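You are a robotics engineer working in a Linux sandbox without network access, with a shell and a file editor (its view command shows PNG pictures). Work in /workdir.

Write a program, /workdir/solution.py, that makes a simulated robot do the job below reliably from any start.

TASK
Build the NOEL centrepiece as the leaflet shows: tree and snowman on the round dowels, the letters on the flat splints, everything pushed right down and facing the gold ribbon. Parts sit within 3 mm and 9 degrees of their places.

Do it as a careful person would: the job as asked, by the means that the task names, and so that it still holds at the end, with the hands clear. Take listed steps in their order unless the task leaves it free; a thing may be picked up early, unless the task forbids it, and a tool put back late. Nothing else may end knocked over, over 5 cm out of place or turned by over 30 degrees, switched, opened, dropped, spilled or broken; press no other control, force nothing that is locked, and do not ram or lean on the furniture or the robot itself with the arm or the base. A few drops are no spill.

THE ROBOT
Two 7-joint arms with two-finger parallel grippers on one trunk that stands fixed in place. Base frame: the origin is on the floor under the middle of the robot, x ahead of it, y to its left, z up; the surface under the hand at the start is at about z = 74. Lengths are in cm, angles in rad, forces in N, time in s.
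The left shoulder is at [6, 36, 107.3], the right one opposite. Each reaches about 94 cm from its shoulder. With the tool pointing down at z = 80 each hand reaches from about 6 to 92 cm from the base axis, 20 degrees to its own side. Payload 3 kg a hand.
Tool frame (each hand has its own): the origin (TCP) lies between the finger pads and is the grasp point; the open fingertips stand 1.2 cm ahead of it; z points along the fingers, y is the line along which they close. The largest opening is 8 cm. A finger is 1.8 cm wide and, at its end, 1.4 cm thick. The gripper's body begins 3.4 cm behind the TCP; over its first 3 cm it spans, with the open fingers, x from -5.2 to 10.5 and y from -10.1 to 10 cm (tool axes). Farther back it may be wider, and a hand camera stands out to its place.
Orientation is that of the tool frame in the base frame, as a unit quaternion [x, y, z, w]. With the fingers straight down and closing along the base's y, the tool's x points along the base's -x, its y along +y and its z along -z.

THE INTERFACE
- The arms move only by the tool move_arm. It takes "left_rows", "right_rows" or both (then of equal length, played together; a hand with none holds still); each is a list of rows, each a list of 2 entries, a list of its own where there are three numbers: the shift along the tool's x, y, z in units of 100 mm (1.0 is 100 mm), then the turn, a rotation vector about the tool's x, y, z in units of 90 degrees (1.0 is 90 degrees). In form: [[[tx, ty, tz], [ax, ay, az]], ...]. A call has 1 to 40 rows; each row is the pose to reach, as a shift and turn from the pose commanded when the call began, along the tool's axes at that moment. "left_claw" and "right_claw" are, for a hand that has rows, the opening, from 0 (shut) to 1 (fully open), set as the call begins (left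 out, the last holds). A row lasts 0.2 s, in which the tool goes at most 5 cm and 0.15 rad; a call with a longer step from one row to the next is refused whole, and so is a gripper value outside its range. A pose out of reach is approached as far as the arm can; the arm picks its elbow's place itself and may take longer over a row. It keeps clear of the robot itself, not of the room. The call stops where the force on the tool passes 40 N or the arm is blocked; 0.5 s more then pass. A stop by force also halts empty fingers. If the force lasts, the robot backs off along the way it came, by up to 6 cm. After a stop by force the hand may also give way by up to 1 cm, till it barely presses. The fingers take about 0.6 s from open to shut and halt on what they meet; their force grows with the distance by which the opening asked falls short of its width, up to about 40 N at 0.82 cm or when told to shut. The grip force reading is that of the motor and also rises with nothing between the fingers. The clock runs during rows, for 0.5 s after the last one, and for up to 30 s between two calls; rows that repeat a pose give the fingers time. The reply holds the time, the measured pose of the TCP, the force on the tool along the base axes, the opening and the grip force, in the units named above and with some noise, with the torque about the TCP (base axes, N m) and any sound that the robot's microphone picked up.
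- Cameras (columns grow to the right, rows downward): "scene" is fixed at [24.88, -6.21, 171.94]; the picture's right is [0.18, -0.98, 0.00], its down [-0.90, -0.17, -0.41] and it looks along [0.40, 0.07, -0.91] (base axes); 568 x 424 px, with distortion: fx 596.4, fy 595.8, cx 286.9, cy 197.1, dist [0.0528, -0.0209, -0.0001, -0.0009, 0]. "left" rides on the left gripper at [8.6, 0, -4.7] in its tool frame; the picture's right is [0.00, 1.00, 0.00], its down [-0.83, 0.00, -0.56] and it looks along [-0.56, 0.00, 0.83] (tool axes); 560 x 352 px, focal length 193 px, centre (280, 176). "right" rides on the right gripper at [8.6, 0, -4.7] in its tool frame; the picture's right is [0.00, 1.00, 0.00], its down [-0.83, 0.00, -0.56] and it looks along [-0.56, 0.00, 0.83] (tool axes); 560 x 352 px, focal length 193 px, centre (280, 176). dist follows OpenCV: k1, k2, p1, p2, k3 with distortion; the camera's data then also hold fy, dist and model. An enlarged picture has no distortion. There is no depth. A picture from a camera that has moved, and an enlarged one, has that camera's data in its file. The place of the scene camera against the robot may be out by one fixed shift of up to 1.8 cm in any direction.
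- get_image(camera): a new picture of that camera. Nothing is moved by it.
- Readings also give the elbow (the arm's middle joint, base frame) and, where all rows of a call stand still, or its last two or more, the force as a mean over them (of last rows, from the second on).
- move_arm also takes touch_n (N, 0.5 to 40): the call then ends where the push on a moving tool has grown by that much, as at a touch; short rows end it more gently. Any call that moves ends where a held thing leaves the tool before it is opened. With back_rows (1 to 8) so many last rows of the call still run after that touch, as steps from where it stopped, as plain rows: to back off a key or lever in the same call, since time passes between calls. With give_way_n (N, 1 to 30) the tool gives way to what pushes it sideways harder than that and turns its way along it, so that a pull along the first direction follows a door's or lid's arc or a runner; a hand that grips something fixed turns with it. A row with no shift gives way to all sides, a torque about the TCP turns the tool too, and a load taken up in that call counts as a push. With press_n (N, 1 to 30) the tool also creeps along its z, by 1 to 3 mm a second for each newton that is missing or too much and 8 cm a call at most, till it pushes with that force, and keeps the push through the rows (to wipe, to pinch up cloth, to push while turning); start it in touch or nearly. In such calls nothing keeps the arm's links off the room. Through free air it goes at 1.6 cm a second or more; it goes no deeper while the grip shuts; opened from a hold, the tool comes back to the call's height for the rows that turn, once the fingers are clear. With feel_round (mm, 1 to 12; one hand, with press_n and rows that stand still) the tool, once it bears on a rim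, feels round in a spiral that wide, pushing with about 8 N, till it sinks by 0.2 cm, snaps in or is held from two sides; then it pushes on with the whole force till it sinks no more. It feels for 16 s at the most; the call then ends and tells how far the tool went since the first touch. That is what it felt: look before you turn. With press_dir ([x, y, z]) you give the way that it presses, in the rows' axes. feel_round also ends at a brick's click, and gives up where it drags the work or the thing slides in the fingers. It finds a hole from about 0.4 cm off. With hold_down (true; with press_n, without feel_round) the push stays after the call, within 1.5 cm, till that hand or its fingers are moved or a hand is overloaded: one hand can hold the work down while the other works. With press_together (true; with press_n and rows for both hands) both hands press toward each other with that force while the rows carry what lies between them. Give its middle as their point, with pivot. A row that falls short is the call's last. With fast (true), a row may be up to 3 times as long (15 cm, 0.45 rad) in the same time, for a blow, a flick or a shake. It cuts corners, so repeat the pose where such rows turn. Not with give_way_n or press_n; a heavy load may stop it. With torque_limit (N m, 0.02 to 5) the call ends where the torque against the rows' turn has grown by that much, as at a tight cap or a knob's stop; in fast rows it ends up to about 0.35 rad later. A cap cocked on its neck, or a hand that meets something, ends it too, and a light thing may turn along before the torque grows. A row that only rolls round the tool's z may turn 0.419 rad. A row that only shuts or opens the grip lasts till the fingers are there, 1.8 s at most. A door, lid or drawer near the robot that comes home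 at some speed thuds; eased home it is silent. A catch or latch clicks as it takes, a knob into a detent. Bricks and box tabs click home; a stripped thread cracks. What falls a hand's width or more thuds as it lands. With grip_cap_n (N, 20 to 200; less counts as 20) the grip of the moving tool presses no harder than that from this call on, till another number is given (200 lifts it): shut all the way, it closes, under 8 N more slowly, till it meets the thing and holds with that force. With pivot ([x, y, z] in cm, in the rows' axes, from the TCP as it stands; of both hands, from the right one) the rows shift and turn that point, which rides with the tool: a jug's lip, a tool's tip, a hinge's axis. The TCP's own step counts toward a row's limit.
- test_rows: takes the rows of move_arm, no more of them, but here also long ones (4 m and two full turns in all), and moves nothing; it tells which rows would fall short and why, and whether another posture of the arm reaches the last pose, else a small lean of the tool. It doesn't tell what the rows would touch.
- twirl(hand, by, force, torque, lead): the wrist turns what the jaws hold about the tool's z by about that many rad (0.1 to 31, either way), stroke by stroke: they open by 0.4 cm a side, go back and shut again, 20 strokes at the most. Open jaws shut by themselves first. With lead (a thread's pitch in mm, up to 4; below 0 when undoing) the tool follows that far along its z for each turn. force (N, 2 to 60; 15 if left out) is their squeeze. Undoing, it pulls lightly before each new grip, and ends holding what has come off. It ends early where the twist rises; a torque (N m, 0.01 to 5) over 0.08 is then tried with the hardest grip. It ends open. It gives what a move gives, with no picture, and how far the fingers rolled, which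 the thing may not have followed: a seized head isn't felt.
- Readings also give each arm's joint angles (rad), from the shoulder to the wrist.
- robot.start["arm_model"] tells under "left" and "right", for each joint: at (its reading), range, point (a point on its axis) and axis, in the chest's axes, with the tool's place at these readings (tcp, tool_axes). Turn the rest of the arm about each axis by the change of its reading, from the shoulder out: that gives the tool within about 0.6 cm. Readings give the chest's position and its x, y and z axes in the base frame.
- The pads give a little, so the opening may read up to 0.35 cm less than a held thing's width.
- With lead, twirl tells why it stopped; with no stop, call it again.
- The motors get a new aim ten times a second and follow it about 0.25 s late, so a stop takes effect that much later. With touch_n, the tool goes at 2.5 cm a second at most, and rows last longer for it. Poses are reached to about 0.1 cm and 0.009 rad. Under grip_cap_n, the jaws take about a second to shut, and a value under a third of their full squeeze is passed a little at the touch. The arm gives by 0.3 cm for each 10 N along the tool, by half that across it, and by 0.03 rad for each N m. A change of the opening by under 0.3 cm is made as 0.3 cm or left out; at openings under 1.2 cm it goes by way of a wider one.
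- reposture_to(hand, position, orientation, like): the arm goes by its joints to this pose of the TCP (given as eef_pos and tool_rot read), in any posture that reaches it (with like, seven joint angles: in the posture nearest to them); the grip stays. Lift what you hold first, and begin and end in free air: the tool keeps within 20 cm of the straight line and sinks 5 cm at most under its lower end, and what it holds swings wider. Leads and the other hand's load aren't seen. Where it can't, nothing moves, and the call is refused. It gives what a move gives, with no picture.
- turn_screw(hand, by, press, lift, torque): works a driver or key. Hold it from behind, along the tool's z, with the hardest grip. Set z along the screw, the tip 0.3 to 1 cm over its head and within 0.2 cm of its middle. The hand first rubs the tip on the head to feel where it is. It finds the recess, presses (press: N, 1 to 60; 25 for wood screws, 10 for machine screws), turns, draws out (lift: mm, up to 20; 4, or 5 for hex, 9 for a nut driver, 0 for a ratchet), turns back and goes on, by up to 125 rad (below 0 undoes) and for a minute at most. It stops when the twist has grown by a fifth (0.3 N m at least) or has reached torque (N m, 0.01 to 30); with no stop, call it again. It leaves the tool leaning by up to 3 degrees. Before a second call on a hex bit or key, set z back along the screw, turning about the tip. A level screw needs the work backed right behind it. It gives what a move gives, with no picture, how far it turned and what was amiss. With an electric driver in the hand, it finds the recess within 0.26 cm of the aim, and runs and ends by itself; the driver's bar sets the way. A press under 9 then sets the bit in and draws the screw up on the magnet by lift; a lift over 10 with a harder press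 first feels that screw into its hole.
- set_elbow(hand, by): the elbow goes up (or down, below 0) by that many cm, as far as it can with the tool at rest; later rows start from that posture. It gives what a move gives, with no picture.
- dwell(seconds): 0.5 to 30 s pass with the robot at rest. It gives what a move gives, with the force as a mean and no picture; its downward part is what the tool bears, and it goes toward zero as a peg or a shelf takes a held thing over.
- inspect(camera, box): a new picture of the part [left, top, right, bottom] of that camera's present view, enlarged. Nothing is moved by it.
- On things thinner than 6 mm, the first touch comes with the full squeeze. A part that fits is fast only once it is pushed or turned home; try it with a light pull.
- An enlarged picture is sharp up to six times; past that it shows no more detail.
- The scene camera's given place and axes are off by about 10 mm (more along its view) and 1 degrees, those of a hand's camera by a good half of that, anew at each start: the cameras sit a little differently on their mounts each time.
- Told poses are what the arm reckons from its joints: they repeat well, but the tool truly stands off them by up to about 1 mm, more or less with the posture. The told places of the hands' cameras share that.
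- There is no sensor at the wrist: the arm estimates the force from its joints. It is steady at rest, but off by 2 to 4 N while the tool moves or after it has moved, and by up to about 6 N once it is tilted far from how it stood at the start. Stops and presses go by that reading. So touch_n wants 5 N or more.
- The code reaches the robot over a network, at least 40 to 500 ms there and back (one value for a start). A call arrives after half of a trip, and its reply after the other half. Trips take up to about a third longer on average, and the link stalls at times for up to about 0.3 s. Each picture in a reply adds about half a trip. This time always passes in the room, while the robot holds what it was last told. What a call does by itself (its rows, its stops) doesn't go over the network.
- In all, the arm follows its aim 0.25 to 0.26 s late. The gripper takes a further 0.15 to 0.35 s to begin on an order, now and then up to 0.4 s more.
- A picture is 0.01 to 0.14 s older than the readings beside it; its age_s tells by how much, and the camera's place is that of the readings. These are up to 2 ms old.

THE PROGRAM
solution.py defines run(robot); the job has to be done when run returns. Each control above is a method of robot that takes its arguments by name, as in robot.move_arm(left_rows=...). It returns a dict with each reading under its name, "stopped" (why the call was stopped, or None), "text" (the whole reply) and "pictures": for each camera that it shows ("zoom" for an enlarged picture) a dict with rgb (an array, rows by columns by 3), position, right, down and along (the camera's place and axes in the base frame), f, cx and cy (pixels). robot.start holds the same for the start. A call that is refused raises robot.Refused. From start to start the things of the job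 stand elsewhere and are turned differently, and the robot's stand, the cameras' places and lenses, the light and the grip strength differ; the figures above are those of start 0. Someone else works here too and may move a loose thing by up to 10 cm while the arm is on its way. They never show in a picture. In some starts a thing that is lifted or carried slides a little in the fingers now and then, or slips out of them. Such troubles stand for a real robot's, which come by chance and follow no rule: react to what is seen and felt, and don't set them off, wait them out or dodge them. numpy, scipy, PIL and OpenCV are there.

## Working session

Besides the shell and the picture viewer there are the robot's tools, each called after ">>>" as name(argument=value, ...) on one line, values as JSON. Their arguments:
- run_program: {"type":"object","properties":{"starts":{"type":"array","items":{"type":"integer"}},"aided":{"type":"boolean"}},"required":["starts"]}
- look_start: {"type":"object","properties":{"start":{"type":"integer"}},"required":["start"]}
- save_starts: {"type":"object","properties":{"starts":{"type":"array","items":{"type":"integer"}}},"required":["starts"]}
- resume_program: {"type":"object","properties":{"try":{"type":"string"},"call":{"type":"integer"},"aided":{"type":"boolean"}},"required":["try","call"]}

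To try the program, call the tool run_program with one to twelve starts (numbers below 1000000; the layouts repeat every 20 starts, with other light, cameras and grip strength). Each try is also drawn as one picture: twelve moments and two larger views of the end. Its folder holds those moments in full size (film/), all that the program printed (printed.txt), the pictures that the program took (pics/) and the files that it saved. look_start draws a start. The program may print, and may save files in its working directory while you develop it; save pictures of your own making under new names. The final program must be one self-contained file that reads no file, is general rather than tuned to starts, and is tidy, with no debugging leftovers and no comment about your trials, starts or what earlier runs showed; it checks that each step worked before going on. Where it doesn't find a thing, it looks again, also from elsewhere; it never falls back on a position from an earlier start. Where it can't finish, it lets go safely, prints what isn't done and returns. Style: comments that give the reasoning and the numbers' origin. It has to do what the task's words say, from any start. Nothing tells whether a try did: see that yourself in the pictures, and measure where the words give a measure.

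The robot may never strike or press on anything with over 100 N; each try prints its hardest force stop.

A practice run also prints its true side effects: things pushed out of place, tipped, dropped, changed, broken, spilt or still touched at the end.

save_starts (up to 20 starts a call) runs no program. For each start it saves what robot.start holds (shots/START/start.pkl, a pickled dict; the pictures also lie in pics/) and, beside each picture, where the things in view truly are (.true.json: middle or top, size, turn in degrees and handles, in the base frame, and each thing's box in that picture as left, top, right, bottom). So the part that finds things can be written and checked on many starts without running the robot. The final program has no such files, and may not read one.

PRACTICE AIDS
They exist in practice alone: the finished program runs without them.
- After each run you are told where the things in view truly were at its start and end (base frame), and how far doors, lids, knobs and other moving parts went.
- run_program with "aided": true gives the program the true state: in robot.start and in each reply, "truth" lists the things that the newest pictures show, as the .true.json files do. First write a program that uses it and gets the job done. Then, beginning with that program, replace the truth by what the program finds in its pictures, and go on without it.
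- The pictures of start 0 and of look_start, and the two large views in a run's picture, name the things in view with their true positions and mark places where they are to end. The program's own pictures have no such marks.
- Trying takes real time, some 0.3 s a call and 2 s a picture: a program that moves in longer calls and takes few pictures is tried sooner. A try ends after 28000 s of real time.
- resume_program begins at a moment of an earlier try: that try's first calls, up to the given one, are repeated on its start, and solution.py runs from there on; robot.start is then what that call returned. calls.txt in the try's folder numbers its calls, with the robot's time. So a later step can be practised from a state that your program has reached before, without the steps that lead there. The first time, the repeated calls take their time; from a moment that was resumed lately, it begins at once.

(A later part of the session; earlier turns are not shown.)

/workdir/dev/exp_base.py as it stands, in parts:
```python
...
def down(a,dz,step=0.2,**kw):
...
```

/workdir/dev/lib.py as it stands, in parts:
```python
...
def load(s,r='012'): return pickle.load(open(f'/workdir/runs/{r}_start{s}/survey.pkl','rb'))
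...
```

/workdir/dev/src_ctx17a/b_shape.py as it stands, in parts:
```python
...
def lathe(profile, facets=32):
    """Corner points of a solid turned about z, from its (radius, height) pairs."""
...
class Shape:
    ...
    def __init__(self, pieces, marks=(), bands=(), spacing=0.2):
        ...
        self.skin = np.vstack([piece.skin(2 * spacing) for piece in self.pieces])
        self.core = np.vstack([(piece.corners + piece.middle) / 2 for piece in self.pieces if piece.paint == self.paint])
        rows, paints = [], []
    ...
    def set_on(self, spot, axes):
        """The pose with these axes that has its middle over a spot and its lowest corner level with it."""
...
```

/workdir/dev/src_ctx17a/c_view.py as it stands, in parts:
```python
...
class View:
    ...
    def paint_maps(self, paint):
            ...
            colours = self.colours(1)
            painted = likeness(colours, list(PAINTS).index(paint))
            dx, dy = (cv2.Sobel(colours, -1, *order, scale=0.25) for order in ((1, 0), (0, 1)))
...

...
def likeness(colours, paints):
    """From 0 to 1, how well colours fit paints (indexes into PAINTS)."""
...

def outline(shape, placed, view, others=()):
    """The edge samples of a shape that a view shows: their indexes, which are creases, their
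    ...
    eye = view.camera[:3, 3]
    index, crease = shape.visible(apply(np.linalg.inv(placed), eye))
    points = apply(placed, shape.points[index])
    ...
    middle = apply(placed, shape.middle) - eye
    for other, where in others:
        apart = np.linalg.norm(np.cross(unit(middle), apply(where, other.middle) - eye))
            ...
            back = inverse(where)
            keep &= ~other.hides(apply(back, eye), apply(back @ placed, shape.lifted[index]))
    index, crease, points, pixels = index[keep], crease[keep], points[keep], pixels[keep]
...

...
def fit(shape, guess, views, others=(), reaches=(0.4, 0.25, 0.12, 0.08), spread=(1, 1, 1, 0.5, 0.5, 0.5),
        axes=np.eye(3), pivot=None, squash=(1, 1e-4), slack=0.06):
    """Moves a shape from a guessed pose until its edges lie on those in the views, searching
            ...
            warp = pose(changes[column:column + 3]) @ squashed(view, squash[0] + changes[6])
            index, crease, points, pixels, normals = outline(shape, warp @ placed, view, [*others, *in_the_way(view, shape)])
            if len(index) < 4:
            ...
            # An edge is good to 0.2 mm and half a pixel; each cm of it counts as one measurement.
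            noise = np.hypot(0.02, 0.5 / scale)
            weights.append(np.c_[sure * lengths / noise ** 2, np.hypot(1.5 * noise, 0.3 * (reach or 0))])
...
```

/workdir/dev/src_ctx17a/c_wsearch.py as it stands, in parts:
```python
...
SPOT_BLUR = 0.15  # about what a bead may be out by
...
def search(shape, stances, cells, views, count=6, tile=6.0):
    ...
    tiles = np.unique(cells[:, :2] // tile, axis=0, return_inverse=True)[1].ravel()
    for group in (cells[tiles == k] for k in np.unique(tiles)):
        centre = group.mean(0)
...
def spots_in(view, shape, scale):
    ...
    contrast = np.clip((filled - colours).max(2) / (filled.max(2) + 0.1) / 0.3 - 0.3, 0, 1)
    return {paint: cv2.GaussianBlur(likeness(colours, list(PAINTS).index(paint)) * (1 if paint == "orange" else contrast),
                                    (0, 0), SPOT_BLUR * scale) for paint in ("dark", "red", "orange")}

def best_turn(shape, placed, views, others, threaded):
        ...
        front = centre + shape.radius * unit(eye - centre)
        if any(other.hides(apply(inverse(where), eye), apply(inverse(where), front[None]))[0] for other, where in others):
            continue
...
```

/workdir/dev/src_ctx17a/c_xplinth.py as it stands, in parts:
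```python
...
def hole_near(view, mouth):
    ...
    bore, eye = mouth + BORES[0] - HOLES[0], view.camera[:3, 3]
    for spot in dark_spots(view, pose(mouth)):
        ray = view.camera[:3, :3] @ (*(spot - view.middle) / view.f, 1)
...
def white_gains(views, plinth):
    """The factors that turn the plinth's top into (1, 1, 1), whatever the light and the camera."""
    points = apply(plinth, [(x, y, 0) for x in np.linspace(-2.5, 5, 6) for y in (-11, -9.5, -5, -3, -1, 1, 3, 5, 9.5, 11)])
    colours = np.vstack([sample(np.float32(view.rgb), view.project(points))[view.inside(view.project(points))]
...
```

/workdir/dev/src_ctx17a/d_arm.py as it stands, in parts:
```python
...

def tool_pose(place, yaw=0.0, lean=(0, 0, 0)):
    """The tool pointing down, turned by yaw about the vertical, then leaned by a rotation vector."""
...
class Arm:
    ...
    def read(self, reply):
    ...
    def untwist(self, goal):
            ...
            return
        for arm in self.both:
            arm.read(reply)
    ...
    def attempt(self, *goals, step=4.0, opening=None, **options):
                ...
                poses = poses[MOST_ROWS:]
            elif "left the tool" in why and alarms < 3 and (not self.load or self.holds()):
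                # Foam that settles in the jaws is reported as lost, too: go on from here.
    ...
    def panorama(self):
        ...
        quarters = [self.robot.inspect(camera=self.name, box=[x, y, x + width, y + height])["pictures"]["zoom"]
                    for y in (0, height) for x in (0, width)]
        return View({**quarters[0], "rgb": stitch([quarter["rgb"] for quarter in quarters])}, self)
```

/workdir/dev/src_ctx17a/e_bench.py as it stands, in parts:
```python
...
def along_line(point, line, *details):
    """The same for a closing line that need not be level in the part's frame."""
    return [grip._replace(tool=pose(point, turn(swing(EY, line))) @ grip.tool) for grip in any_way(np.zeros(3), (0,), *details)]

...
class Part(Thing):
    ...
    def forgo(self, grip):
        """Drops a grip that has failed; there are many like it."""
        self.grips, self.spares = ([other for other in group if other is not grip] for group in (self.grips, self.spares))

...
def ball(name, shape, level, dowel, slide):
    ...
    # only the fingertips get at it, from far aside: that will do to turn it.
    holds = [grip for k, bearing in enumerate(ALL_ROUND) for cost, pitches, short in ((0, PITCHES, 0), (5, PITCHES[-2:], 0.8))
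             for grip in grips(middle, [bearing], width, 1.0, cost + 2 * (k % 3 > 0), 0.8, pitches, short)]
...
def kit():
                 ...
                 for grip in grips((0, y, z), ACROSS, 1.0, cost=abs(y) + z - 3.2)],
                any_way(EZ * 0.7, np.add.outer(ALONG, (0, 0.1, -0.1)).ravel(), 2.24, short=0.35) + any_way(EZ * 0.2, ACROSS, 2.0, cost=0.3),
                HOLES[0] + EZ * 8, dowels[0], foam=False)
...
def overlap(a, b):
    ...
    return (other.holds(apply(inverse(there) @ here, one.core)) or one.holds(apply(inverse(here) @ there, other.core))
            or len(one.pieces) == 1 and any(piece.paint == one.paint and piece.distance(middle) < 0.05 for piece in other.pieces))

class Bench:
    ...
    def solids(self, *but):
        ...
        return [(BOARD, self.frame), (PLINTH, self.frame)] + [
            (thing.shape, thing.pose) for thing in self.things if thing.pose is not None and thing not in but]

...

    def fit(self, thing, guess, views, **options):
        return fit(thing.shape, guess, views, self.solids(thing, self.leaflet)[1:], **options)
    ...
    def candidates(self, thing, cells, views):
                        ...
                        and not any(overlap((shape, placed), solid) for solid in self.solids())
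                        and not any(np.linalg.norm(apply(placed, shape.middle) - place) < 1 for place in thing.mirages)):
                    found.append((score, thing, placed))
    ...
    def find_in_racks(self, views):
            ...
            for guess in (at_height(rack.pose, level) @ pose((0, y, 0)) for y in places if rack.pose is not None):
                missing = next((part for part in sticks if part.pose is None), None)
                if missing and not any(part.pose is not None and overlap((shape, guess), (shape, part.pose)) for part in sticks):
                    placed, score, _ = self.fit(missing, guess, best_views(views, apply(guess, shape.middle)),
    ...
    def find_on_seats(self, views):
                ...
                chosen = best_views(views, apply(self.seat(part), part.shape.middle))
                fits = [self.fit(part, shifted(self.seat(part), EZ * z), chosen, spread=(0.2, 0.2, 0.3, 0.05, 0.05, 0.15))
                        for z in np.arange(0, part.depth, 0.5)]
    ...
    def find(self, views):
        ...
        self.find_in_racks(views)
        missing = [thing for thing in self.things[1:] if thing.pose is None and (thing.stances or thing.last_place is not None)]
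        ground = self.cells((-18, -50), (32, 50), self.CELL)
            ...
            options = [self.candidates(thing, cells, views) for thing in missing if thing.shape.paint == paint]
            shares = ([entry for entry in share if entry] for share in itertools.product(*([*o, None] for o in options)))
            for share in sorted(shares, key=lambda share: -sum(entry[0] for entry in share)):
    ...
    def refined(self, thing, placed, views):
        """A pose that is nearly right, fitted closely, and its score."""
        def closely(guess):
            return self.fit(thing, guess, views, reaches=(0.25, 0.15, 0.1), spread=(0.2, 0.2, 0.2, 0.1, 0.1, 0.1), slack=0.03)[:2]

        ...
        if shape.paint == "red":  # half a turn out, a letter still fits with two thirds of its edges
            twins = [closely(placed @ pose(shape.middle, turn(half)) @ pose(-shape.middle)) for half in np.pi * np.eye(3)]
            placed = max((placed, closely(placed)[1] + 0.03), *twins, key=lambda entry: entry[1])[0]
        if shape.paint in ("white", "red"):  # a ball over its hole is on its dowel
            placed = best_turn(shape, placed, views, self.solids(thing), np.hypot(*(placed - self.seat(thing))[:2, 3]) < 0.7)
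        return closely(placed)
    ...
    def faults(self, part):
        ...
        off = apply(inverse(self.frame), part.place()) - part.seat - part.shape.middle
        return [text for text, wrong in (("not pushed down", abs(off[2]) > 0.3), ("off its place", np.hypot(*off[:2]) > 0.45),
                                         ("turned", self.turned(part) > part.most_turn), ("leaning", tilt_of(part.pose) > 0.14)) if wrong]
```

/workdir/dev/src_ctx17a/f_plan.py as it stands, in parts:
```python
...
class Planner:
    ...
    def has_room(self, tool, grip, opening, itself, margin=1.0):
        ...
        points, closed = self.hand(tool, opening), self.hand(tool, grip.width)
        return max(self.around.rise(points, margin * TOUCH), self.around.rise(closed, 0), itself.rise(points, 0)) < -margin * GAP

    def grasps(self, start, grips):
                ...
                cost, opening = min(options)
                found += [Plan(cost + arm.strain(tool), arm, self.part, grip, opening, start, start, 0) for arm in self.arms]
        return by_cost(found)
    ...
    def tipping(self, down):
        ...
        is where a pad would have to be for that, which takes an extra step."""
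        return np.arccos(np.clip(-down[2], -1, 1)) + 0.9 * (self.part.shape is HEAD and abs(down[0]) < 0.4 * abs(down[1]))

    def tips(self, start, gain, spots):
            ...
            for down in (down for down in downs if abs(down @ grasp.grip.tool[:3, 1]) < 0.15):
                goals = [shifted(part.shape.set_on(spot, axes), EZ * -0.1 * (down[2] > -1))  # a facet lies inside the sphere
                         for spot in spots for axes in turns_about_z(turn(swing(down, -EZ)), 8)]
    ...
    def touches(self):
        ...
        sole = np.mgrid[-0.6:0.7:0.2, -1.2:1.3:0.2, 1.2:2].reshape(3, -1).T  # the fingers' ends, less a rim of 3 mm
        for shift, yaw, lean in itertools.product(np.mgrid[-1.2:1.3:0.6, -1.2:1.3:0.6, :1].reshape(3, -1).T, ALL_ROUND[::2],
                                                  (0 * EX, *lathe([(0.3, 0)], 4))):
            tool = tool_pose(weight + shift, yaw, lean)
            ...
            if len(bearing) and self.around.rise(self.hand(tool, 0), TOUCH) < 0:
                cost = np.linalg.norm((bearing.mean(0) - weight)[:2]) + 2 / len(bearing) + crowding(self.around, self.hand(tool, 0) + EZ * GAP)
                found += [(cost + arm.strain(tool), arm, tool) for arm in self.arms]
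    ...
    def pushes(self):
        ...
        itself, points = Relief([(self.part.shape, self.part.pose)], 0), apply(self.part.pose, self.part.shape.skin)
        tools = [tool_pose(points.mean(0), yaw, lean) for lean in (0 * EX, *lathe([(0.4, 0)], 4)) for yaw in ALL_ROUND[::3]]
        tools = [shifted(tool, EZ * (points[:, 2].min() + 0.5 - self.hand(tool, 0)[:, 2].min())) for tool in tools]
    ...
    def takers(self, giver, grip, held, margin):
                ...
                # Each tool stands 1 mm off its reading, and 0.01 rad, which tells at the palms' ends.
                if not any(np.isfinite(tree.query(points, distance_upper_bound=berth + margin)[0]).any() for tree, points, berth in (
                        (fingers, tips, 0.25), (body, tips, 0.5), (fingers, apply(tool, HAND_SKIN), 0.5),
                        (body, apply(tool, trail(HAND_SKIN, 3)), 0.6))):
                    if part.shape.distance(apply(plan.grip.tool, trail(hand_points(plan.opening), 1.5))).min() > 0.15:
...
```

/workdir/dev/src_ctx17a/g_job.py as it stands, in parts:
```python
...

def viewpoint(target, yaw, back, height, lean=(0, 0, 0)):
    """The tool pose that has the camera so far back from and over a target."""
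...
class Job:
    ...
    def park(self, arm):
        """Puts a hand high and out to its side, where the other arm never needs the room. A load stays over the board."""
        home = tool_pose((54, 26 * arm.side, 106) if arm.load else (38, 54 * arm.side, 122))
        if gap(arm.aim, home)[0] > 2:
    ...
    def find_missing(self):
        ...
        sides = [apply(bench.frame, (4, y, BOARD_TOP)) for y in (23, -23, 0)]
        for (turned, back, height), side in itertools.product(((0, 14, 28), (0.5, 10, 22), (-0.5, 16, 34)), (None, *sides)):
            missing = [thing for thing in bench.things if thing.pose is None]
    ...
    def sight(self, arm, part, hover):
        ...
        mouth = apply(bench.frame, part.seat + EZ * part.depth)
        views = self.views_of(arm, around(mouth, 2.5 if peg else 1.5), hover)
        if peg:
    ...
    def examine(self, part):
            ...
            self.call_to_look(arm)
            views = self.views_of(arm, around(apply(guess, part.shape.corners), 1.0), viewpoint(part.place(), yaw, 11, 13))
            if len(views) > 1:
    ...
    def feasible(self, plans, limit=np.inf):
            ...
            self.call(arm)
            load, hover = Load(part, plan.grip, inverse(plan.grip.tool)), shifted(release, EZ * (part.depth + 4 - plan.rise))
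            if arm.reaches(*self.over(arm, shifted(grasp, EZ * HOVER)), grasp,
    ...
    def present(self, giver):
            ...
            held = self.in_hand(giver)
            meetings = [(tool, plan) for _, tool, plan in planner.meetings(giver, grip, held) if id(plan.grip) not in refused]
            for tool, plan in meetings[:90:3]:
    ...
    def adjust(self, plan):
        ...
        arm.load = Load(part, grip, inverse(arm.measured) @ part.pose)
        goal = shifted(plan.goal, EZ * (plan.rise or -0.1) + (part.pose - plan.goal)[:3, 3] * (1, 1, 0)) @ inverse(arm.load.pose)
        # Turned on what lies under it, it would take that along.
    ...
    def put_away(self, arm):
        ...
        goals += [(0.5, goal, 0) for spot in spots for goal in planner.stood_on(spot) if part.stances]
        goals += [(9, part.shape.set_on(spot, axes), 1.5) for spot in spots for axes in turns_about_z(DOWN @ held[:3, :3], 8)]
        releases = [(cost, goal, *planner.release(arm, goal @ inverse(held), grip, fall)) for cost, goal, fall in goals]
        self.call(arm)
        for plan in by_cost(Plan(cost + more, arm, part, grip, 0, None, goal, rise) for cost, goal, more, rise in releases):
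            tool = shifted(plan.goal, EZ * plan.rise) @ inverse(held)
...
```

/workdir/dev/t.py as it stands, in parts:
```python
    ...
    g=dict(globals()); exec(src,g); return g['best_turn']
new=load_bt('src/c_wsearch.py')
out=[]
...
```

```bash
cd /workdir/dev; ./build.sh; cp ../solution.py /tmp/before.py; cat > e.py <<'E'
from sub import sub
def br(f, line_part, at, indent):
    """break the line containing line_part before `at`"""
    p='src/'+f; L=open(p).read().split('\n'); k=[i for i,l in enumerate(L) if line_part in l and len(l)>120]
    assert len(k)==1,(f,line_part,k); l=L[k[0]]; j=l.index(at)
    col=indent if isinstance(indent,int) else l.index(indent)
    L[k[0]]=l[:j].rstrip()+'\n'+' '*col+l[j:]; open(p,'w').write('\n'.join(L))
br('b_shape.py','self.core =','for piece in self.pieces if','(piece.corners + ')
br('c_view.py','= outline(shape, warp','[*others','shape, warp')
br('c_wsearch.py','return {paint: cv2','* (1 if','likeness(')
sub('src/c_wsearch.py','''else contrast),
                                    (0, 0), SPOT_BLUR * scale) for paint in''','''else contrast), (0, 0), SPOT_BLUR * scale)
            for paint in''')
br('c_wsearch.py','if any(other.hides','for other, where','other.hides')
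br('c_xplinth.py','points = apply(plinth, [(x','for y in','(x, y, 0)')
br('e_bench.py','grip._replace(tool','for grip in any','grip._replace')
br('e_bench.py','if other is not grip]','for group in','[other for')
br('e_bench.py','holds = [grip for k','for cost, pitches','grip for k')
br('e_bench.py','np.add.outer','+ any_way(EZ * 0.2',16)
br('e_bench.py','or len(one.pieces)','for piece in other','piece.paint ==')
br('e_bench.py','thing.mirages)):','for place in','np.linalg')
br('e_bench.py','if missing and not','for part in sticks','part.pose is not')
br('e_bench.py','fits = [self.fit(part','spread=','part, shifted')
br('e_bench.py','missing = [thing for','if thing.pose','thing for')
br('e_bench.py','shares = (','for share in','[entry for')
br('e_bench.py','reaches=(0.25, 0.15','spread=','thing, guess')
br('e_bench.py','twins = [','for half','closely(')
br('e_bench.py','placed = best_turn','np.hypot','shape, placed')
sub('src/e_bench.py','''        return [text for text, wrong in (("not pushed down", abs(off[2]) > 0.3), ("off its place", np.hypot(*off[:2]) > 0.45),
                                         ("turned", self.turned(part) > part.most_turn), ("leaning", tilt_of(part.pose) > 0.14)) if wrong]''',
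'''        checks = {"not pushed down": abs(off[2]) > 0.3, "off its place": np.hypot(*off[:2]) > 0.45,
                  "turned": self.turned(part) > part.most_turn, "leaning": tilt_of(part.pose) > 0.14}
        return [text for text, wrong in checks.items() if wrong]''')
br('f_plan.py','return max(self.around.rise','itself.rise','self.around.rise(points')
br('f_plan.py','found += [Plan(cost','for arm in','Plan(cost')
sub('src/f_plan.py','''        return np.arccos(np.clip(-down[2], -1, 1)) + 0.9 * (self.part.shape is HEAD and abs(down[0]) < 0.4 * abs(down[1]))''',
'''        level_nose = self.part.shape is HEAD and abs(down[0]) < 0.4 * abs(down[1])
        return np.arccos(np.clip(-down[2], -1, 1)) + 0.9 * level_nose''')
sub('src/f_plan.py','''                goals = [shifted(part.shape.set_on(spot, axes), EZ * -0.1 * (down[2] > -1))  # a facet lies inside the sphere''',
'''                # A facet lies 1 mm inside the sphere.
                goals = [shifted(part.shape.set_on(spot, axes), EZ * -0.1 * (down[2] > -1))''')
sub('src/f_plan.py','''        for shift, yaw, lean in itertools.product(np.mgrid[-1.2:1.3:0.6, -1.2:1.3:0.6, :1].reshape(3, -1).T, ALL_ROUND[::2],
                                                  (0 * EX, *lathe([(0.3, 0)], 4))):''',
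'''        shifts = np.mgrid[-1.2:1.3:0.6, -1.2:1.3:0.6, :1].reshape(3, -1).T
        for shift, yaw, lean in itertools.product(shifts, ALL_ROUND[::2], (0 * EX, *lathe([(0.3, 0)], 4))):''')
sub('src/f_plan.py','''                cost = np.linalg.norm((bearing.mean(0) - weight)[:2]) + 2 / len(bearing) + crowding(self.around, self.hand(tool, 0) + EZ * GAP)''',
'''                cost = (np.linalg.norm((bearing.mean(0) - weight)[:2]) + 2 / len(bearing)
                        + crowding(self.around, self.hand(tool, 0) + EZ * GAP))''')
br('f_plan.py','tools = [tool_pose','for lean in','tool_pose(')
sub('src/f_plan.py','''                if not any(np.isfinite(tree.query(points, distance_upper_bound=berth + margin)[0]).any() for tree, points, berth in (
                        (fingers, tips, 0.25), (body, tips, 0.5), (fingers, apply(tool, HAND_SKIN), 0.5),
                        (body, apply(tool, trail(HAND_SKIN, 3)), 0.6))):''',
'''                berths = ((fingers, tips, 0.25), (body, tips, 0.5), (fingers, apply(tool, HAND_SKIN), 0.5),
                          (body, apply(tool, trail(HAND_SKIN, 3)), 0.6))
                if not any(np.isfinite(tree.query(points, distance_upper_bound=berth + margin)[0]).any()
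                           for tree, points, berth in berths):''')
sub('src/g_job.py','''where the other arm never needs the room. A load stays over the board."""''','''where the other arm never needs the room.
        A load stays over the board."""''')
sub('src/g_job.py','''        for (turned, back, height), side in itertools.product(((0, 14, 28), (0.5, 10, 22), (-0.5, 16, 34)), (None, *sides)):''',
'''        rounds = ((0, 14, 28), (0.5, 10, 22), (-0.5, 16, 34))
        for (turned, back, height), side in itertools.product(rounds, (None, *sides)):''')
br('g_job.py','views = self.views_of(arm, around(apply(guess','viewpoint(','arm, around')
sub('src/g_job.py','''            load, hover = Load(part, plan.grip, inverse(plan.grip.tool)), shifted(release, EZ * (part.depth + 4 - plan.rise))''',
'''            load = Load(part, plan.grip, inverse(plan.grip.tool))
            hover = shifted(release, EZ * (part.depth + 4 - plan.rise))''')
br('g_job.py','meetings = [(tool','if id(','(tool, plan)')
sub('src/g_job.py','''        goal = shifted(plan.goal, EZ * (plan.rise or -0.1) + (part.pose - plan.goal)[:3, 3] * (1, 1, 0)) @ inverse(arm.load.pose)''',
'''        aside = (part.pose - plan.goal)[:3, 3] * (1, 1, 0)
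        goal = shifted(plan.goal, EZ * (plan.rise or -0.1) + aside) @ inverse(arm.load.pose)''')
br('g_job.py','goals += [(9,','for spot in','(9,')
br('g_job.py','for plan in by_cost(Plan(cost + more','for cost, goal','Plan(cost')
sub('src/d_arm.py','alarms < 3','alarms < 10')
E
python3 e.py && ./build.sh && awk 'length>120' ../solution.py; python3 - <<'E'
import ast,difflib
a,b=(ast.unparse(ast.parse(open(f).read())).split('\n') for f in ('/tmp/before.py','/workdir/solution.py'))
print('\n'.join(l[:200] for l in difflib.unified_diff(a,b,lineterm='',n=0)))
E
cp -r src src_ctx18a; ./build.sh hook_log.py
```

```text
--- 
+++ 
@@ -773 +773 @@
-            elif 'left the tool' in why and alarms < 3 and (not self.load or self.holds()):
+            elif 'left the tool' in why and alarms < 10 and (not self.load or self.holds()):
@@ -1218 +1218,2 @@
-        return [text for text, wrong in (('not pushed down', abs(off[2]) > 0.3), ('off its place', np.hypot(*off[:2]) > 0.45), ('turned', self.turned(part) > part.most_turn), ('leaning', tilt_of(part
+        checks = {'not pushed down': abs(off[2]) > 0.3, 'off its place': np.hypot(*off[:2]) > 0.45, 'turned': self.turned(part) > part.most_turn, 'leaning': tilt_of(part.pose) > 0.14}
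+        return [text for text, wrong in checks.items() if wrong]
@@ -1324 +1325,2 @@
-        return np.arccos(np.clip(-down[2], -1, 1)) + 0.9 * (self.part.shape is HEAD and abs(down[0]) < 0.4 * abs(down[1]))
+        level_nose = self.part.shape is HEAD and abs(down[0]) < 0.4 * abs(down[1])
+        return np.arccos(np.clip(-down[2], -1, 1)) + 0.9 * level_nose
@@ -1371 +1373,2 @@
-        for shift, yaw, lean in itertools.product(np.mgrid[-1.2:1.3:0.6, -1.2:1.3:0.6, :1].reshape(3, -1).T, ALL_ROUND[::2], (0 * EX, *lathe([(0.3, 0)], 4))):
+        shifts = np.mgrid[-1.2:1.3:0.6, -1.2:1.3:0.6, :1].reshape(3, -1).T
+        for shift, yaw, lean in itertools.product(shifts, ALL_ROUND[::2], (0 * EX, *lathe([(0.3, 0)], 4))):
@@ -1415 +1418,2 @@
-                if not any((np.isfinite(tree.query(points, distance_upper_bound=berth + margin)[0]).any() for tree, points, berth in ((fingers, tips, 0.25), (body, tips, 0.5), (fingers, apply(tool, H
+                berths = ((fingers, tips, 0.25), (body, tips, 0.5), (fingers, apply(tool, HAND_SKIN), 0.5), (body, apply(tool, trail(HAND_SKIN, 3)), 0.6))
+                if not any((np.isfinite(tree.query(points, distance_upper_bound=berth + margin)[0]).any() for tree, points, berth in berths)):
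@@ -1477 +1481,2 @@
-        """Puts a hand high and out to its side, where the other arm never needs the room. A load stays over the board."""
+        """Puts a hand high and out to its side, where the other arm never needs the room.
+        A load stays over the board."""
@@ -1575 +1580,2 @@
-        for (turned, back, height), side in itertools.product(((0, 14, 28), (0.5, 10, 22), (-0.5, 16, 34)), (None, *sides)):
+        rounds = ((0, 14, 28), (0.5, 10, 22), (-0.5, 16, 34))
+        for (turned, back, height), side in itertools.product(rounds, (None, *sides)):
@@ -1698 +1704,2 @@
-            load, hover = (Load(part, plan.grip, inverse(plan.grip.tool)), shifted(release, EZ * (part.depth + 4 - plan.rise)))
+            load = Load(part, plan.grip, inverse(plan.grip.tool))
+            hover = shifted(release, EZ * (part.depth + 4 - plan.rise))
@@ -1914 +1921,2 @@
-        goal = shifted(plan.goal, EZ * (plan.rise or -0.1) + (part.pose - plan.goal)[:3, 3] * (1, 1, 0)) @ inverse(arm.load.pose)
+        aside = (part.pose - plan.goal)[:3, 3] * (1, 1, 0)
+        goal = shifted(plan.goal, EZ * (plan.rise or -0.1) + aside) @ inverse(arm.load.pose)
```

>>> run_program(starts=[129,130,131,132,133,134,135,136])

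```text
start 129: the program ran to its end; ended at 1634 s after 1449 calls; force stops 0; side effects: none; picture: runs/063_start129/film.png
truly, at the start (base frame, cm): round bamboo dowel middle [59.1, 18.9, 80.4], turned -90.0 degrees; round bamboo dowel middle [59.3, 15.1, 80.4], turned -90.0 degrees; flat bamboo splint middle [39.3, 16.6, 76.5], turned -90.0 degrees; flat bamboo splint middle [39.3, 14.0, 76.5], turned -90.0 degrees; largest green tree tier middle [50.8, 9.0, 75.9], turned -90.0 degrees; large green tree tier middle [33.2, 23.6, 75.7], turned 72.0 degrees; small green tree tier middle [33.3, 2.4, 75.8], turned 25.0 degrees; smallest green tree tier middle [42.8, 8.8, 75.9], turned -90.0 degrees; gold tree star middle [59.2, 7.0, 77.1], turned -90.0 degrees; snowman body middle [60.1, -20.2, 77.1], turned 91.0 degrees; snowman head middle [63.7, -40.8, 76.6], turned 2.0 degrees; black snowman hat middle [43.3, -38.2, 75.9], turned 43.0 degrees; red letter n middle [51.1, -35.2, 78.0], turned -178.0 degrees; red letter o middle [37.4, -30.9, 78.0], turned 178.0 degrees; red letter e middle [36.1, -41.3, 78.0], turned -66.0 degrees; red letter l middle [49.8, -30.2, 78.0], turned -90.0 degrees
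truly, at the end (base frame, cm): flat bamboo splint middle [42.3, -19.1, 77.2], turned 90.0 degrees; largest green tree tier middle [48.4, -2.8, 78.7], turned -104.0 degrees; large green tree tier middle [48.4, -2.8, 80.7], turned -23.0 degrees; small green tree tier middle [48.4, -2.8, 82.7], turned -68.0 degrees; smallest green tree tier middle [48.4, -2.8, 84.7], turned -91.0 degrees; gold tree star middle [48.4, -2.8, 87.9], turned -91.0 degrees; snowman body middle [48.4, -17.2, 79.9], turned -90.0 degrees; snowman head middle [47.9, -17.2, 83.9], turned -90.0 degrees; black snowman hat middle [48.4, -17.2, 86.7], turned 104.0 degrees; red letter n middle [42.2, -1.2, 80.8], turned -90.0 degrees; red letter o middle [42.2, -7.5, 80.8], turned 90.0 degrees; red letter e middle [42.3, -13.5, 80.8], turned -90.0 degrees; red letter l middle [42.3, -19.1, 80.8], turned -90.0 degrees
The centrepiece is built.

start 130: the program ran to its end; ended at 1639 s after 1433 calls; force stops 1, the hardest at 40 N; side effects: none; picture: runs/063_start130/film.png
truly, at the start (base frame, cm): round bamboo dowel middle [64.1, 33.9, 80.4], turned -90.0 degrees; round bamboo dowel middle [64.3, 30.1, 80.4], turned -90.0 degrees; flat bamboo splint middle [44.3, 36.8, 76.5], turned -90.0 degrees; flat bamboo splint middle [44.3, 34.2, 76.5], turned -90.0 degrees; flat bamboo splint middle [44.3, 31.6, 76.5], turned -90.0 degrees; flat bamboo splint middle [44.3, 29.0, 76.5], turned -90.0 degrees; largest green tree tier middle [55.8, 24.0, 75.9], turned -90.0 degrees; large green tree tier middle [40.2, 31.9, 75.9], turned 99.0 degrees; small green tree tier middle [41.0, 10.5, 75.9], turned -95.0 degrees; smallest green tree tier middle [48.7, 28.8, 75.9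], turned -75.0 degrees; gold tree star middle [71.2, 27.4, 76.2], turned 59.0 degrees; snowman body middle [75.4, -25.0, 76.2], turned 8.0 degrees; snowman head middle [63.6, -19.5, 76.6], turned -90.0 degrees; black snowman hat middle [61.3, -27.9, 75.9], turned 154.0 degrees; red letter n middle [53.3, -24.5, 78.0], turned 94.0 degrees; red letter o middle [46.3, -15.4, 78.0], turned -90.0 degrees
truly, at the end (base frame, cm): flat bamboo splint middle [47.3, -4.1, 77.2], turned 90.0 degrees; flat bamboo splint middle [47.3, 1.5, 77.2], turned -90.0 degrees; flat bamboo splint middle [47.3, 7.5, 77.2], turned -90.0 degrees; largest green tree tier middle [53.5, 12.2, 78.7], turned -108.0 degrees; large green tree tier middle [53.4, 12.2, 80.7], turned 7.0 degrees; small green tree tier middle [53.5, 12.2, 82.7], turned -165.0 degrees; smallest green tree tier middle [53.5, 12.2, 84.7], turned -120.0 degrees; gold tree star middle [53.5, 12.2, 87.9], turned -91.0 degrees; snowman body middle [53.5, -2.2, 79.9], turned -93.0 degrees; snowman head middle [52.9, -2.2, 83.9], turned -90.0 degrees; black snowman hat middle [53.5, -2.2, 86.7], turned 112.0 degrees; red letter n middle [47.3, 13.8, 80.8], turned -90.0 degrees; red letter o middle [47.3, 7.5, 80.8], turned -90.0 degrees; red letter e middle [47.3, 1.5, 80.8], turned -90.0 degrees; red letter l middle [47.3, -4.1, 80.8], turned -90.0 degrees
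The centrepiece is built.

start 131: the program ran to its end; ended at 1730 s after 1484 calls; force stops 1, the hardest at 40 N; side effects: none; picture: runs/063_start131/film.png
truly, at the start (base frame, cm): round bamboo dowel middle [59.1, 28.9, 80.4], turned -90.0 degrees; round bamboo dowel middle [59.3, 25.1, 80.4], turned -90.0 degrees; flat bamboo splint middle [39.3, 26.6, 76.5], turned -90.0 degrees; flat bamboo splint middle [39.3, 24.0, 76.5], turned -90.0 degrees; largest green tree tier middle [50.8, 19.0, 75.9], turned -90.0 degrees; large green tree tier middle [34.9, 16.2, 75.9], turned 63.0 degrees; small green tree tier middle [62.8, 33.5, 75.9], turned -44.0 degrees; smallest green tree tier middle [47.0, 24.6, 75.9], turned 89.0 degrees; gold tree star middle [59.2, 17.0, 77.1], turned -90.0 degrees; snowman body middle [57.9, -12.0, 77.1], turned 65.0 degrees; snowman head middle [59.4, -25.1, 76.6], turned -146.0 degrees; black snowman hat middle [60.7, -31.1, 75.9], turned -89.0 degrees; red letter n middle [49.8, -29.3, 78.0], turned -90.0 degrees; red letter o middle [45.2, -21.0, 78.0], turned -26.0 degrees; red letter e middle [45.7, -29.1, 78.0], turned -98.0 degrees; red letter l middle [52.6, -21.7, 78.0], turned 15.0 degrees
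truly, at the end (base frame, cm): flat bamboo splint middle [42.2, 10.7, 77.2], turned -90.0 degrees; flat bamboo splint middle [42.2, -9.0, 77.2], turned 90.0 degrees; largest green tree tier middle [48.4, 7.2, 78.7], turned -99.0 degrees; large green tree tier middle [48.4, 7.2, 80.7], turned 68.0 degrees; small green tree tier middle [48.4, 7.2, 82.7], turned -30.0 degrees; smallest green tree tier middle [48.4, 7.2, 84.7], turned 60.0 degrees; gold tree star middle [48.4, 7.2, 87.9], turned -90.0 degrees; snowman body middle [48.4, -7.2, 79.9], turned -90.0 degrees; snowman head middle [47.8, -7.2, 83.9], turned -90.0 degrees; black snowman hat middle [48.4, -7.1, 86.7], turned -58.0 degrees; red letter n middle [42.2, 8.9, 80.8], turned -90.0 degrees; red letter o middle [42.2, 2.6, 80.8], turned 91.0 degrees; red letter e middle [42.2, -3.3, 80.8], turned -90.0 degrees; red letter l middle [42.2, -9.1, 80.8], turned -90.0 degrees
The centrepiece is built.

start 132: the program ran to its end; ended at 1530 s after 1446 calls; force stops 0; side effects: none; picture: runs/063_start132/film.png
truly, at the start (base frame, cm): round bamboo dowel middle [64.1, 33.9, 80.4], turned -90.0 degrees; round bamboo dowel middle [64.1, 30.0, 80.4], turned -90.0 degrees; flat bamboo splint middle [44.3, 36.8, 76.5], turned -90.0 degrees; flat bamboo splint middle [44.3, 34.2, 76.5], turned -90.0 degrees; flat bamboo splint middle [44.3, 31.6, 76.5], turned -90.0 degrees; flat bamboo splint middle [44.3, 29.0, 76.5], turned -90.0 degrees; largest green tree tier middle [55.8, 24.0, 75.9], turned -90.0 degrees; large green tree tier middle [50.0, 30.6, 75.9], turned 171.0 degrees; small green tree tier middle [64.1, 41.1, 75.9], turned 153.0 degrees; smallest green tree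 tier middle [47.8, 23.8, 75.9], turned -90.0 degrees; gold tree star middle [64.2, 22.0, 77.1], turned -90.0 degrees; snowman body middle [62.3, -8.5, 77.1], turned 4.0 degrees; snowman head middle [51.0, -30.8, 76.6], turned -79.0 degrees; black snowman hat middle [67.6, -27.3, 75.9], turned -20.0 degrees; red letter n middle [53.4, -22.8, 78.0], turned 71.0 degrees; red letter o middle [43.1, -15.9, 78.0], turned 149.0 degrees
truly, at the end (base frame, cm): largest green tree tier middle [53.4, 12.2, 78.7], turned -113.0 degrees; large green tree tier middle [53.4, 12.2, 80.7], turned 124.0 degrees; small green tree tier middle [53.5, 12.2, 82.7], turned 127.0 degrees; smallest green tree tier middle [53.4, 12.2, 84.7], turned -119.0 degrees; gold tree star middle [53.4, 12.1, 87.9], turned -90.0 degrees; snowman body middle [53.5, -2.2, 79.9], turned -90.0 degrees; snowman head middle [52.9, -2.2, 83.9], turned -90.0 degrees; black snowman hat middle [53.5, -2.2, 86.7], turned 0.0 degrees; red letter n middle [47.3, 13.8, 80.8], turned -89.0 degrees; red letter o middle [47.2, 7.5, 80.8], turned -90.0 degrees; red letter e middle [47.2, 1.6, 80.8], turned -90.0 degrees; red letter l middle [47.3, -4.2, 80.8], turned -90.0 degrees
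The centrepiece is built.

start 133: the program ran to its end; ended at 1936 s after 1516 calls; force stops 0; side effects: none; picture: runs/063_start133/film.png
truly, at the start (base frame, cm): round bamboo dowel middle [64.1, 23.9, 80.4], turned -90.0 degrees; round bamboo dowel middle [64.1, 20.0, 80.4], turned -90.0 degrees; largest green tree tier middle [55.8, 14.0, 75.9], turned -90.0 degrees; large green tree tier middle [37.5, 17.1, 75.6], turned 152.0 degrees; small green tree tier middle [49.9, 20.6, 75.9], turned -111.0 degrees; smallest green tree tier middle [60.8, -11.0, 75.9], turned 170.0 degrees; gold tree star middle [64.2, 12.0, 77.1], turned -90.0 degrees; snowman body middle [61.6, -16.9, 77.1], turned -154.0 degrees; snowman head middle [60.1, -37.6, 76.6], turned -92.0 degrees; black snowman hat middle [66.7, -36.0, 75.9], turned -94.0 degrees; red letter n middle [48.3, -40.1, 78.0], turned -42.0 degrees; red letter o middle [44.5, -29.0, 78.0], turned 24.0 degrees; red letter e middle [42.0, -40.6, 78.0], turned 27.0 degrees; red letter l middle [57.0, -27.0, 78.0], turned 116.0 degrees; white foam plinth middle [50.8, -5.0, 76.3], turned -90.0 degrees; centrepiece work board middle [53.8, -5.0, 75.6], turned -90.0 degrees
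truly, at the end (base frame, cm): flat bamboo splint middle [47.2, 5.7, 77.2], turned -90.0 degrees; flat bamboo splint middle [47.2, -14.0, 77.2], turned -90.0 degrees; largest green tree tier middle [53.4, 2.2, 78.7], turned -90.0 degrees; large green tree tier middle [53.4, 2.2, 80.7], turned -90.0 degrees; small green tree tier middle [53.4, 2.2, 82.7], turned -164.0 degrees; smallest green tree tier middle [53.4, 2.2, 84.7], turned -164.0 degrees; gold tree star middle [53.4, 2.2, 87.9], turned -89.0 degrees; snowman body middle [53.4, -12.2, 79.9], turned -90.0 degrees; snowman head middle [52.9, -12.2, 83.9], turned -90.0 degrees; black snowman hat middle [53.4, -12.2, 86.7], turned -31.0 degrees; red letter n middle [47.2, 3.9, 80.8], turned -90.0 degrees; red letter o middle [47.3, -2.4, 80.8], turned 90.0 degrees; red letter e middle [47.2, -8.4, 80.8], turned -90.0 degrees; red letter l middle [47.2, -14.1, 80.8], turned -90.0 degrees
the head: it is turned
The centrepiece is built.

start 134: the program ran to its end; ended at 1755 s after 1470 calls; force stops 0; side effects: none; picture: runs/063_start134/film.png
truly, at the start (base frame, cm): round bamboo dowel middle [59.1, 23.9, 80.4], turned -90.0 degrees; round bamboo dowel middle [59.3, 20.1, 80.4], turned -90.0 degrees; flat bamboo splint middle [39.3, 26.8, 76.5], turned -90.0 degrees; flat bamboo splint middle [39.3, 24.2, 76.5], turned -90.0 degrees; flat bamboo splint middle [39.3, 21.6, 76.5], turned -90.0 degrees; flat bamboo splint middle [39.3, 19.0, 76.5], turned -90.0 degrees; largest green tree tier middle [50.8, 14.0, 75.9], turned -90.0 degrees; large green tree tier middle [51.3, 29.8, 75.9], turned -5.0 degrees; small green tree tier middle [34.9, 33.9, 75.6], turned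 168.0 degrees; smallest green tree tier middle [43.0, 17.1, 75.9], turned 124.0 degrees; gold tree star middle [59.2, 12.0, 77.1], turned -90.0 degrees; snowman body middle [56.9, -20.4, 77.1], turned 35.0 degrees; snowman head middle [55.5, -30.5, 76.6], turned 100.0 degrees; black snowman hat middle [57.0, -40.7, 75.9], turned 121.0 degrees; red letter n middle [56.6, -35.5, 78.0], turned -6.0 degrees; red letter o middle [40.9, -23.6, 78.0], turned -177.0 degrees
truly, at the end (base frame, cm): flat bamboo splint middle [42.2, -14.2, 77.2], turned 90.0 degrees; largest green tree tier middle [48.4, 2.2, 78.7], turned -104.0 degrees; large green tree tier middle [48.4, 2.1, 80.7], turned -51.0 degrees; small green tree tier middle [48.4, 2.1, 82.7], turned 127.0 degrees; smallest green tree tier middle [48.3, 2.2, 84.7], turned 91.0 degrees; gold tree star middle [48.3, 2.2, 87.9], turned -89.0 degrees; snowman body middle [48.4, -12.2, 79.9], turned -90.0 degrees; snowman head middle [47.8, -12.3, 83.9], turned -88.0 degrees; black snowman hat middle [48.4, -12.2, 86.7], turned 115.0 degrees; red letter n middle [42.2, 3.8, 80.8], turned -90.0 degrees; red letter o middle [42.2, -2.5, 80.8], turned -90.0 degrees; red letter e middle [42.2, -8.5, 80.8], turned -90.0 degrees; red letter l middle [42.2, -14.2, 80.8], turned -90.0 degrees
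The centrepiece is built.

start 135: the program ran to its end; ended at 1633 s after 1459 calls; force stops 0; side effects: none; picture: runs/063_start135/film.png
truly, at the start (base frame, cm): round bamboo dowel middle [59.1, 23.9, 80.4], turned -90.0 degrees; round bamboo dowel middle [59.3, 20.1, 80.4], turned -90.0 degrees; flat bamboo splint middle [39.3, 26.8, 76.5], turned -90.0 degrees; flat bamboo splint middle [39.3, 21.6, 76.5], turned -90.0 degrees; largest green tree tier middle [53.2, 18.2, 75.9], turned -155.0 degrees; large green tree tier middle [36.2, 32.6, 75.9], turned -103.0 degrees; small green tree tier middle [58.2, 31.9, 75.9], turned 52.0 degrees; smallest green tree tier middle [42.8, 18.8, 75.9], turned -93.0 degrees; gold tree star middle [59.2, 12.0, 77.1], turned -90.0 degrees; snowman body middle [57.1, -20.9, 77.1], turned 24.0 degrees; snowman head middle [51.7, -41.3, 76.6], turned 33.0 degrees; black snowman hat middle [64.6, -36.2, 75.7], turned 57.0 degrees; red letter n middle [49.8, -34.3, 78.0], turned -90.0 degrees; red letter o middle [44.0, -29.3, 78.0], turned -67.0 degrees; red letter e middle [40.7, -39.1, 78.0], turned -94.0 degrees; red letter l middle [49.8, -25.2, 78.0], turned -90.0 degrees
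truly, at the end (base frame, cm): flat bamboo splint middle [42.3, -14.1, 77.2], turned 90.0 degrees; largest green tree tier middle [48.4, 2.1, 78.7], turned 134.0 degrees; large green tree tier middle [48.4, 2.2, 80.7], turned -158.0 degrees; small green tree tier middle [48.4, 2.2, 82.7], turned -5.0 degrees; smallest green tree tier middle [48.4, 2.2, 84.7], turned -179.0 degrees; gold tree star middle [48.4, 2.2, 87.9], turned -89.0 degrees; snowman body middle [48.5, -12.2, 79.9], turned -90.0 degrees; snowman head middle [47.9, -12.2, 83.9], turned -90.0 degrees; black snowman hat middle [48.4, -12.2, 86.7], turned 115.0 degrees; red letter n middle [42.2, 3.8, 80.8], turned -90.0 degrees; red letter o middle [42.2, -2.5, 80.8], turned -90.0 degrees; red letter e middle [42.2, -8.5, 80.8], turned -90.0 degrees; red letter l middle [42.3, -14.1, 80.8], turned -90.0 degrees
The centrepiece is built.

start 136: the program ran to its end; ended at 1502 s after 1455 calls; force stops 0; side effects: none; picture: runs/063_start136/film.png
truly, at the start (base frame, cm): round bamboo dowel middle [64.1, 23.9, 80.4], turned -90.0 degrees; round bamboo dowel middle [64.1, 20.0, 80.4], turned -90.0 degrees; largest green tree tier middle [53.6, 17.9, 75.9], turned -1.0 degrees; large green tree tier middle [51.4, 28.0, 75.9], turned -5.0 degrees; small green tree tier middle [59.5, 32.2, 75.9], turned 141.0 degrees; smallest green tree tier middle [47.8, 13.8, 75.9], turned -90.0 degrees; gold tree star middle [64.2, 12.0, 77.1], turned -90.0 degrees; snowman body middle [61.7, -15.3, 77.1], turned 67.0 degrees; snowman head middle [61.7, -38.4, 76.6], turned 112.0 degrees; black snowman hat middle [50.4, -39.8, 75.9], turned -27.0 degrees; red letter n middle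 [55.2, -35.2, 78.0], turned 95.0 degrees; red letter o middle [46.3, -25.3, 78.0], turned -90.0 degrees; red letter e middle [43.8, -36.7, 78.0], turned 23.0 degrees; red letter l middle [51.0, -23.1, 78.0], turned 36.0 degrees; centrepiece leaflet middle [81.4, -6.9, 87.3], turned -88.0 degrees; white foam plinth middle [50.8, -5.0, 76.3], turned -90.0 degrees
truly, at the end (base frame, cm): flat bamboo splint middle [47.3, -14.1, 77.2], turned 90.0 degrees; largest green tree tier middle [53.4, 2.2, 78.7], turned 15.0 degrees; large green tree tier middle [53.4, 2.2, 80.7], turned -30.0 degrees; small green tree tier middle [53.4, 2.2, 82.7], turned 105.0 degrees; smallest green tree tier middle [53.4, 2.2, 84.7], turned -120.0 degrees; gold tree star middle [53.4, 2.2, 87.9], turned -91.0 degrees; snowman body middle [53.5, -12.2, 79.9], turned -90.0 degrees; snowman head middle [52.9, -12.2, 83.9], turned -90.0 degrees; black snowman hat middle [53.4, -12.2, 86.7], turned -143.0 degrees; red letter n middle [47.2, 3.9, 80.8], turned -90.0 degrees; red letter o middle [47.2, -2.5, 80.8], turned -89.0 degrees; red letter e middle [47.3, -8.5, 80.8], turned -90.0 degrees; red letter l middle [47.2, -14.1, 80.8], turned -90.0 degrees
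The centrepiece is built.
```

```bash
cd /workdir/dev; for r in ../runs/063_*; do echo == $r $(grep -c PICK $r/log.txt); grep -h "MISHAP step\|ADJUST\|PUT AWAY\|DRAG\|PRESENT\|passes\|force" $r/log.txt | cut -c1-170; grep -h "sink.*False" $r/log.txt | cut -c1-120; done; python3 stat_force.py 63
```

```text
== ../runs/063_start129 19
 609   733    sink 0.55 False foot [-0.13  0.06  0.42]
== ../runs/063_start130 19
 803   940    STOP row 1 (left hand): the force on the tool passed its limit at 40 N (the readings are from after the stop) [] [44.41, 34.19, 78.16] [0.1, 2.5, -0.7]
== ../runs/063_start131 19
 816   989    STOP row 1 (left hand): the force on the tool passed its limit at 40 N (the readings are from after the stop) [] [39.39, 26.72, 78.29] [-1.0, -1.6, 1.2]
1286  1532    sink 0.55 False foot [-0.48  0.05  0.06]
1309  1557    sink 1.1 False foot [-0.36 -0.01  0.09]
== ../runs/063_start132 19
== ../runs/063_start133 20
 637   839 ADJUST the head right cost 0.82 w 3.9 open 5.3 at [-0.  -0.   1.8] from [ 52.8 -12.   83.9] yaw -6 to [ 53.3 -12.2  82.1] yaw -0 lean [ 0. -0.] rise 0.00
== ../runs/063_start134 20
== ../runs/063_start135 20
== ../runs/063_start136 20
063_start130 PICK E's splint row 1 40 N z  78.16 | prev: refit the E's splint | next: close 0.00 True 0.22 30.2
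063_start131 PICK E's splint row 1 40 N z  78.29 | prev: refit the E's splint | next: close 0.00 True 0.2 36.5
```

View /workdir/runs/063_start133/film.png

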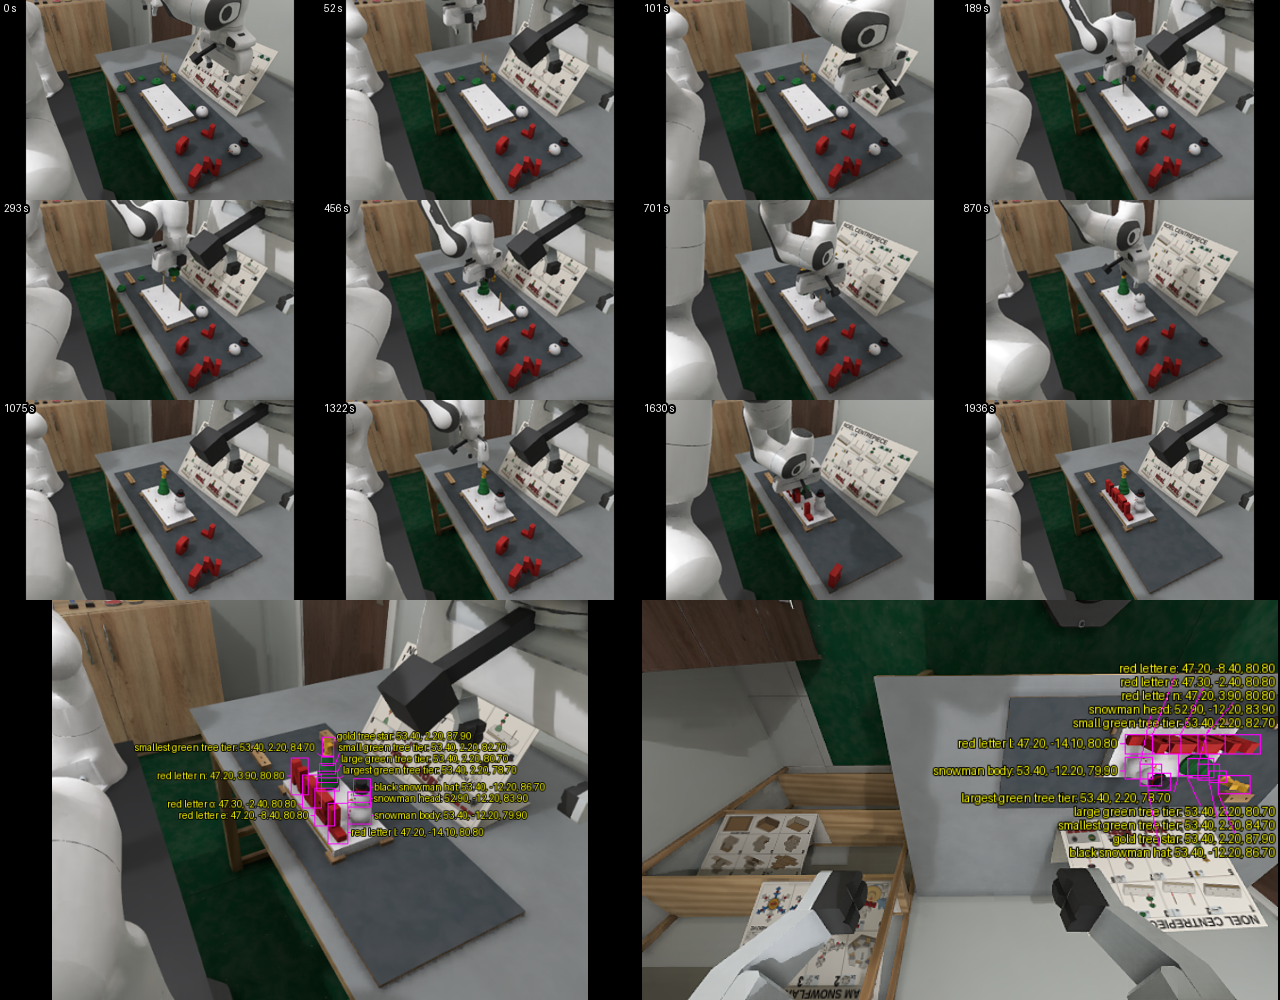

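```bash
cd /workdir/dev; python3 stat_force.py 52 | cut -c1-170
```

```text
052_start85 PICK N's splint row 1 40 N z  78.13 | prev: refit the N's splint | next: close 0.00 True 0.3 1.0
052_start86 PICK hat row 4 40 N z  76.54 | prev: refit the hat True | next: close 0.00 True 1.34 17.2
055_start95 PICK hat row 1 40 N z  76.97 | prev: refit the hat True | next: close 0.00 True 1.4 15.7
055_start96 DRAG snowman's dowel row 5 40 N z  77.39 | prev: STOP row 14 (left | next: dragged to [46.39 22.39 80.31] F
055_start96 DRAG snowman's dowel row 6 40 N z  76.14 | prev: STOP row 11 (left | next: dragged to [48.78 33.3 79.12] F
056_start93 PICK hat row 1 40 N z  76.83 | prev: refit the hat True | next: close 2.07 True 2.13 0.7
056_start96 PICK hat row 4 56 N z  76.55 | prev: STOP row 2 (right | next: close 2.07 True 2.11 1.1
057_start103 PICK small tier row 3 40 N z  76.42 | prev: refit the small tier | next: close 2.95 True 2.93 0.5
060_start119 DRAG snowman's dowel row 12 40 N z  76.15 | prev: refit the snowman's dowel | next: dragged to [51.71 0.06 79.17] F
060_start119 DRAG snowman's dowel row 13 40 N z  76.16 | prev: STOP row 16 (right | next: dragged to [51.07 -1.24 79.21] F
060_start119 DRAG snowman's dowel row 11 40 N z  76.73 | prev: STOP row 15 (right | next: dragged to [50.12 0.75 79.76] F
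060_start119 DRAG snowman's dowel row 18 40 N z  76.14 | prev: STOP row 15 (left | next: dragged to [52.46 2.05 78.99] F
062_start121 PICK smallest tier row 2 40 N z  76.35 | prev: refit the smallest tier | next: close 0.00 True 1.59 15.5
063_start130 PICK E's splint row 1 40 N z  78.16 | prev: refit the E's splint | next: close 0.00 True 0.22 30.2
063_start131 PICK E's splint row 1 40 N z  78.29 | prev: refit the E's splint | next: close 0.00 True 0.2 36.5
```

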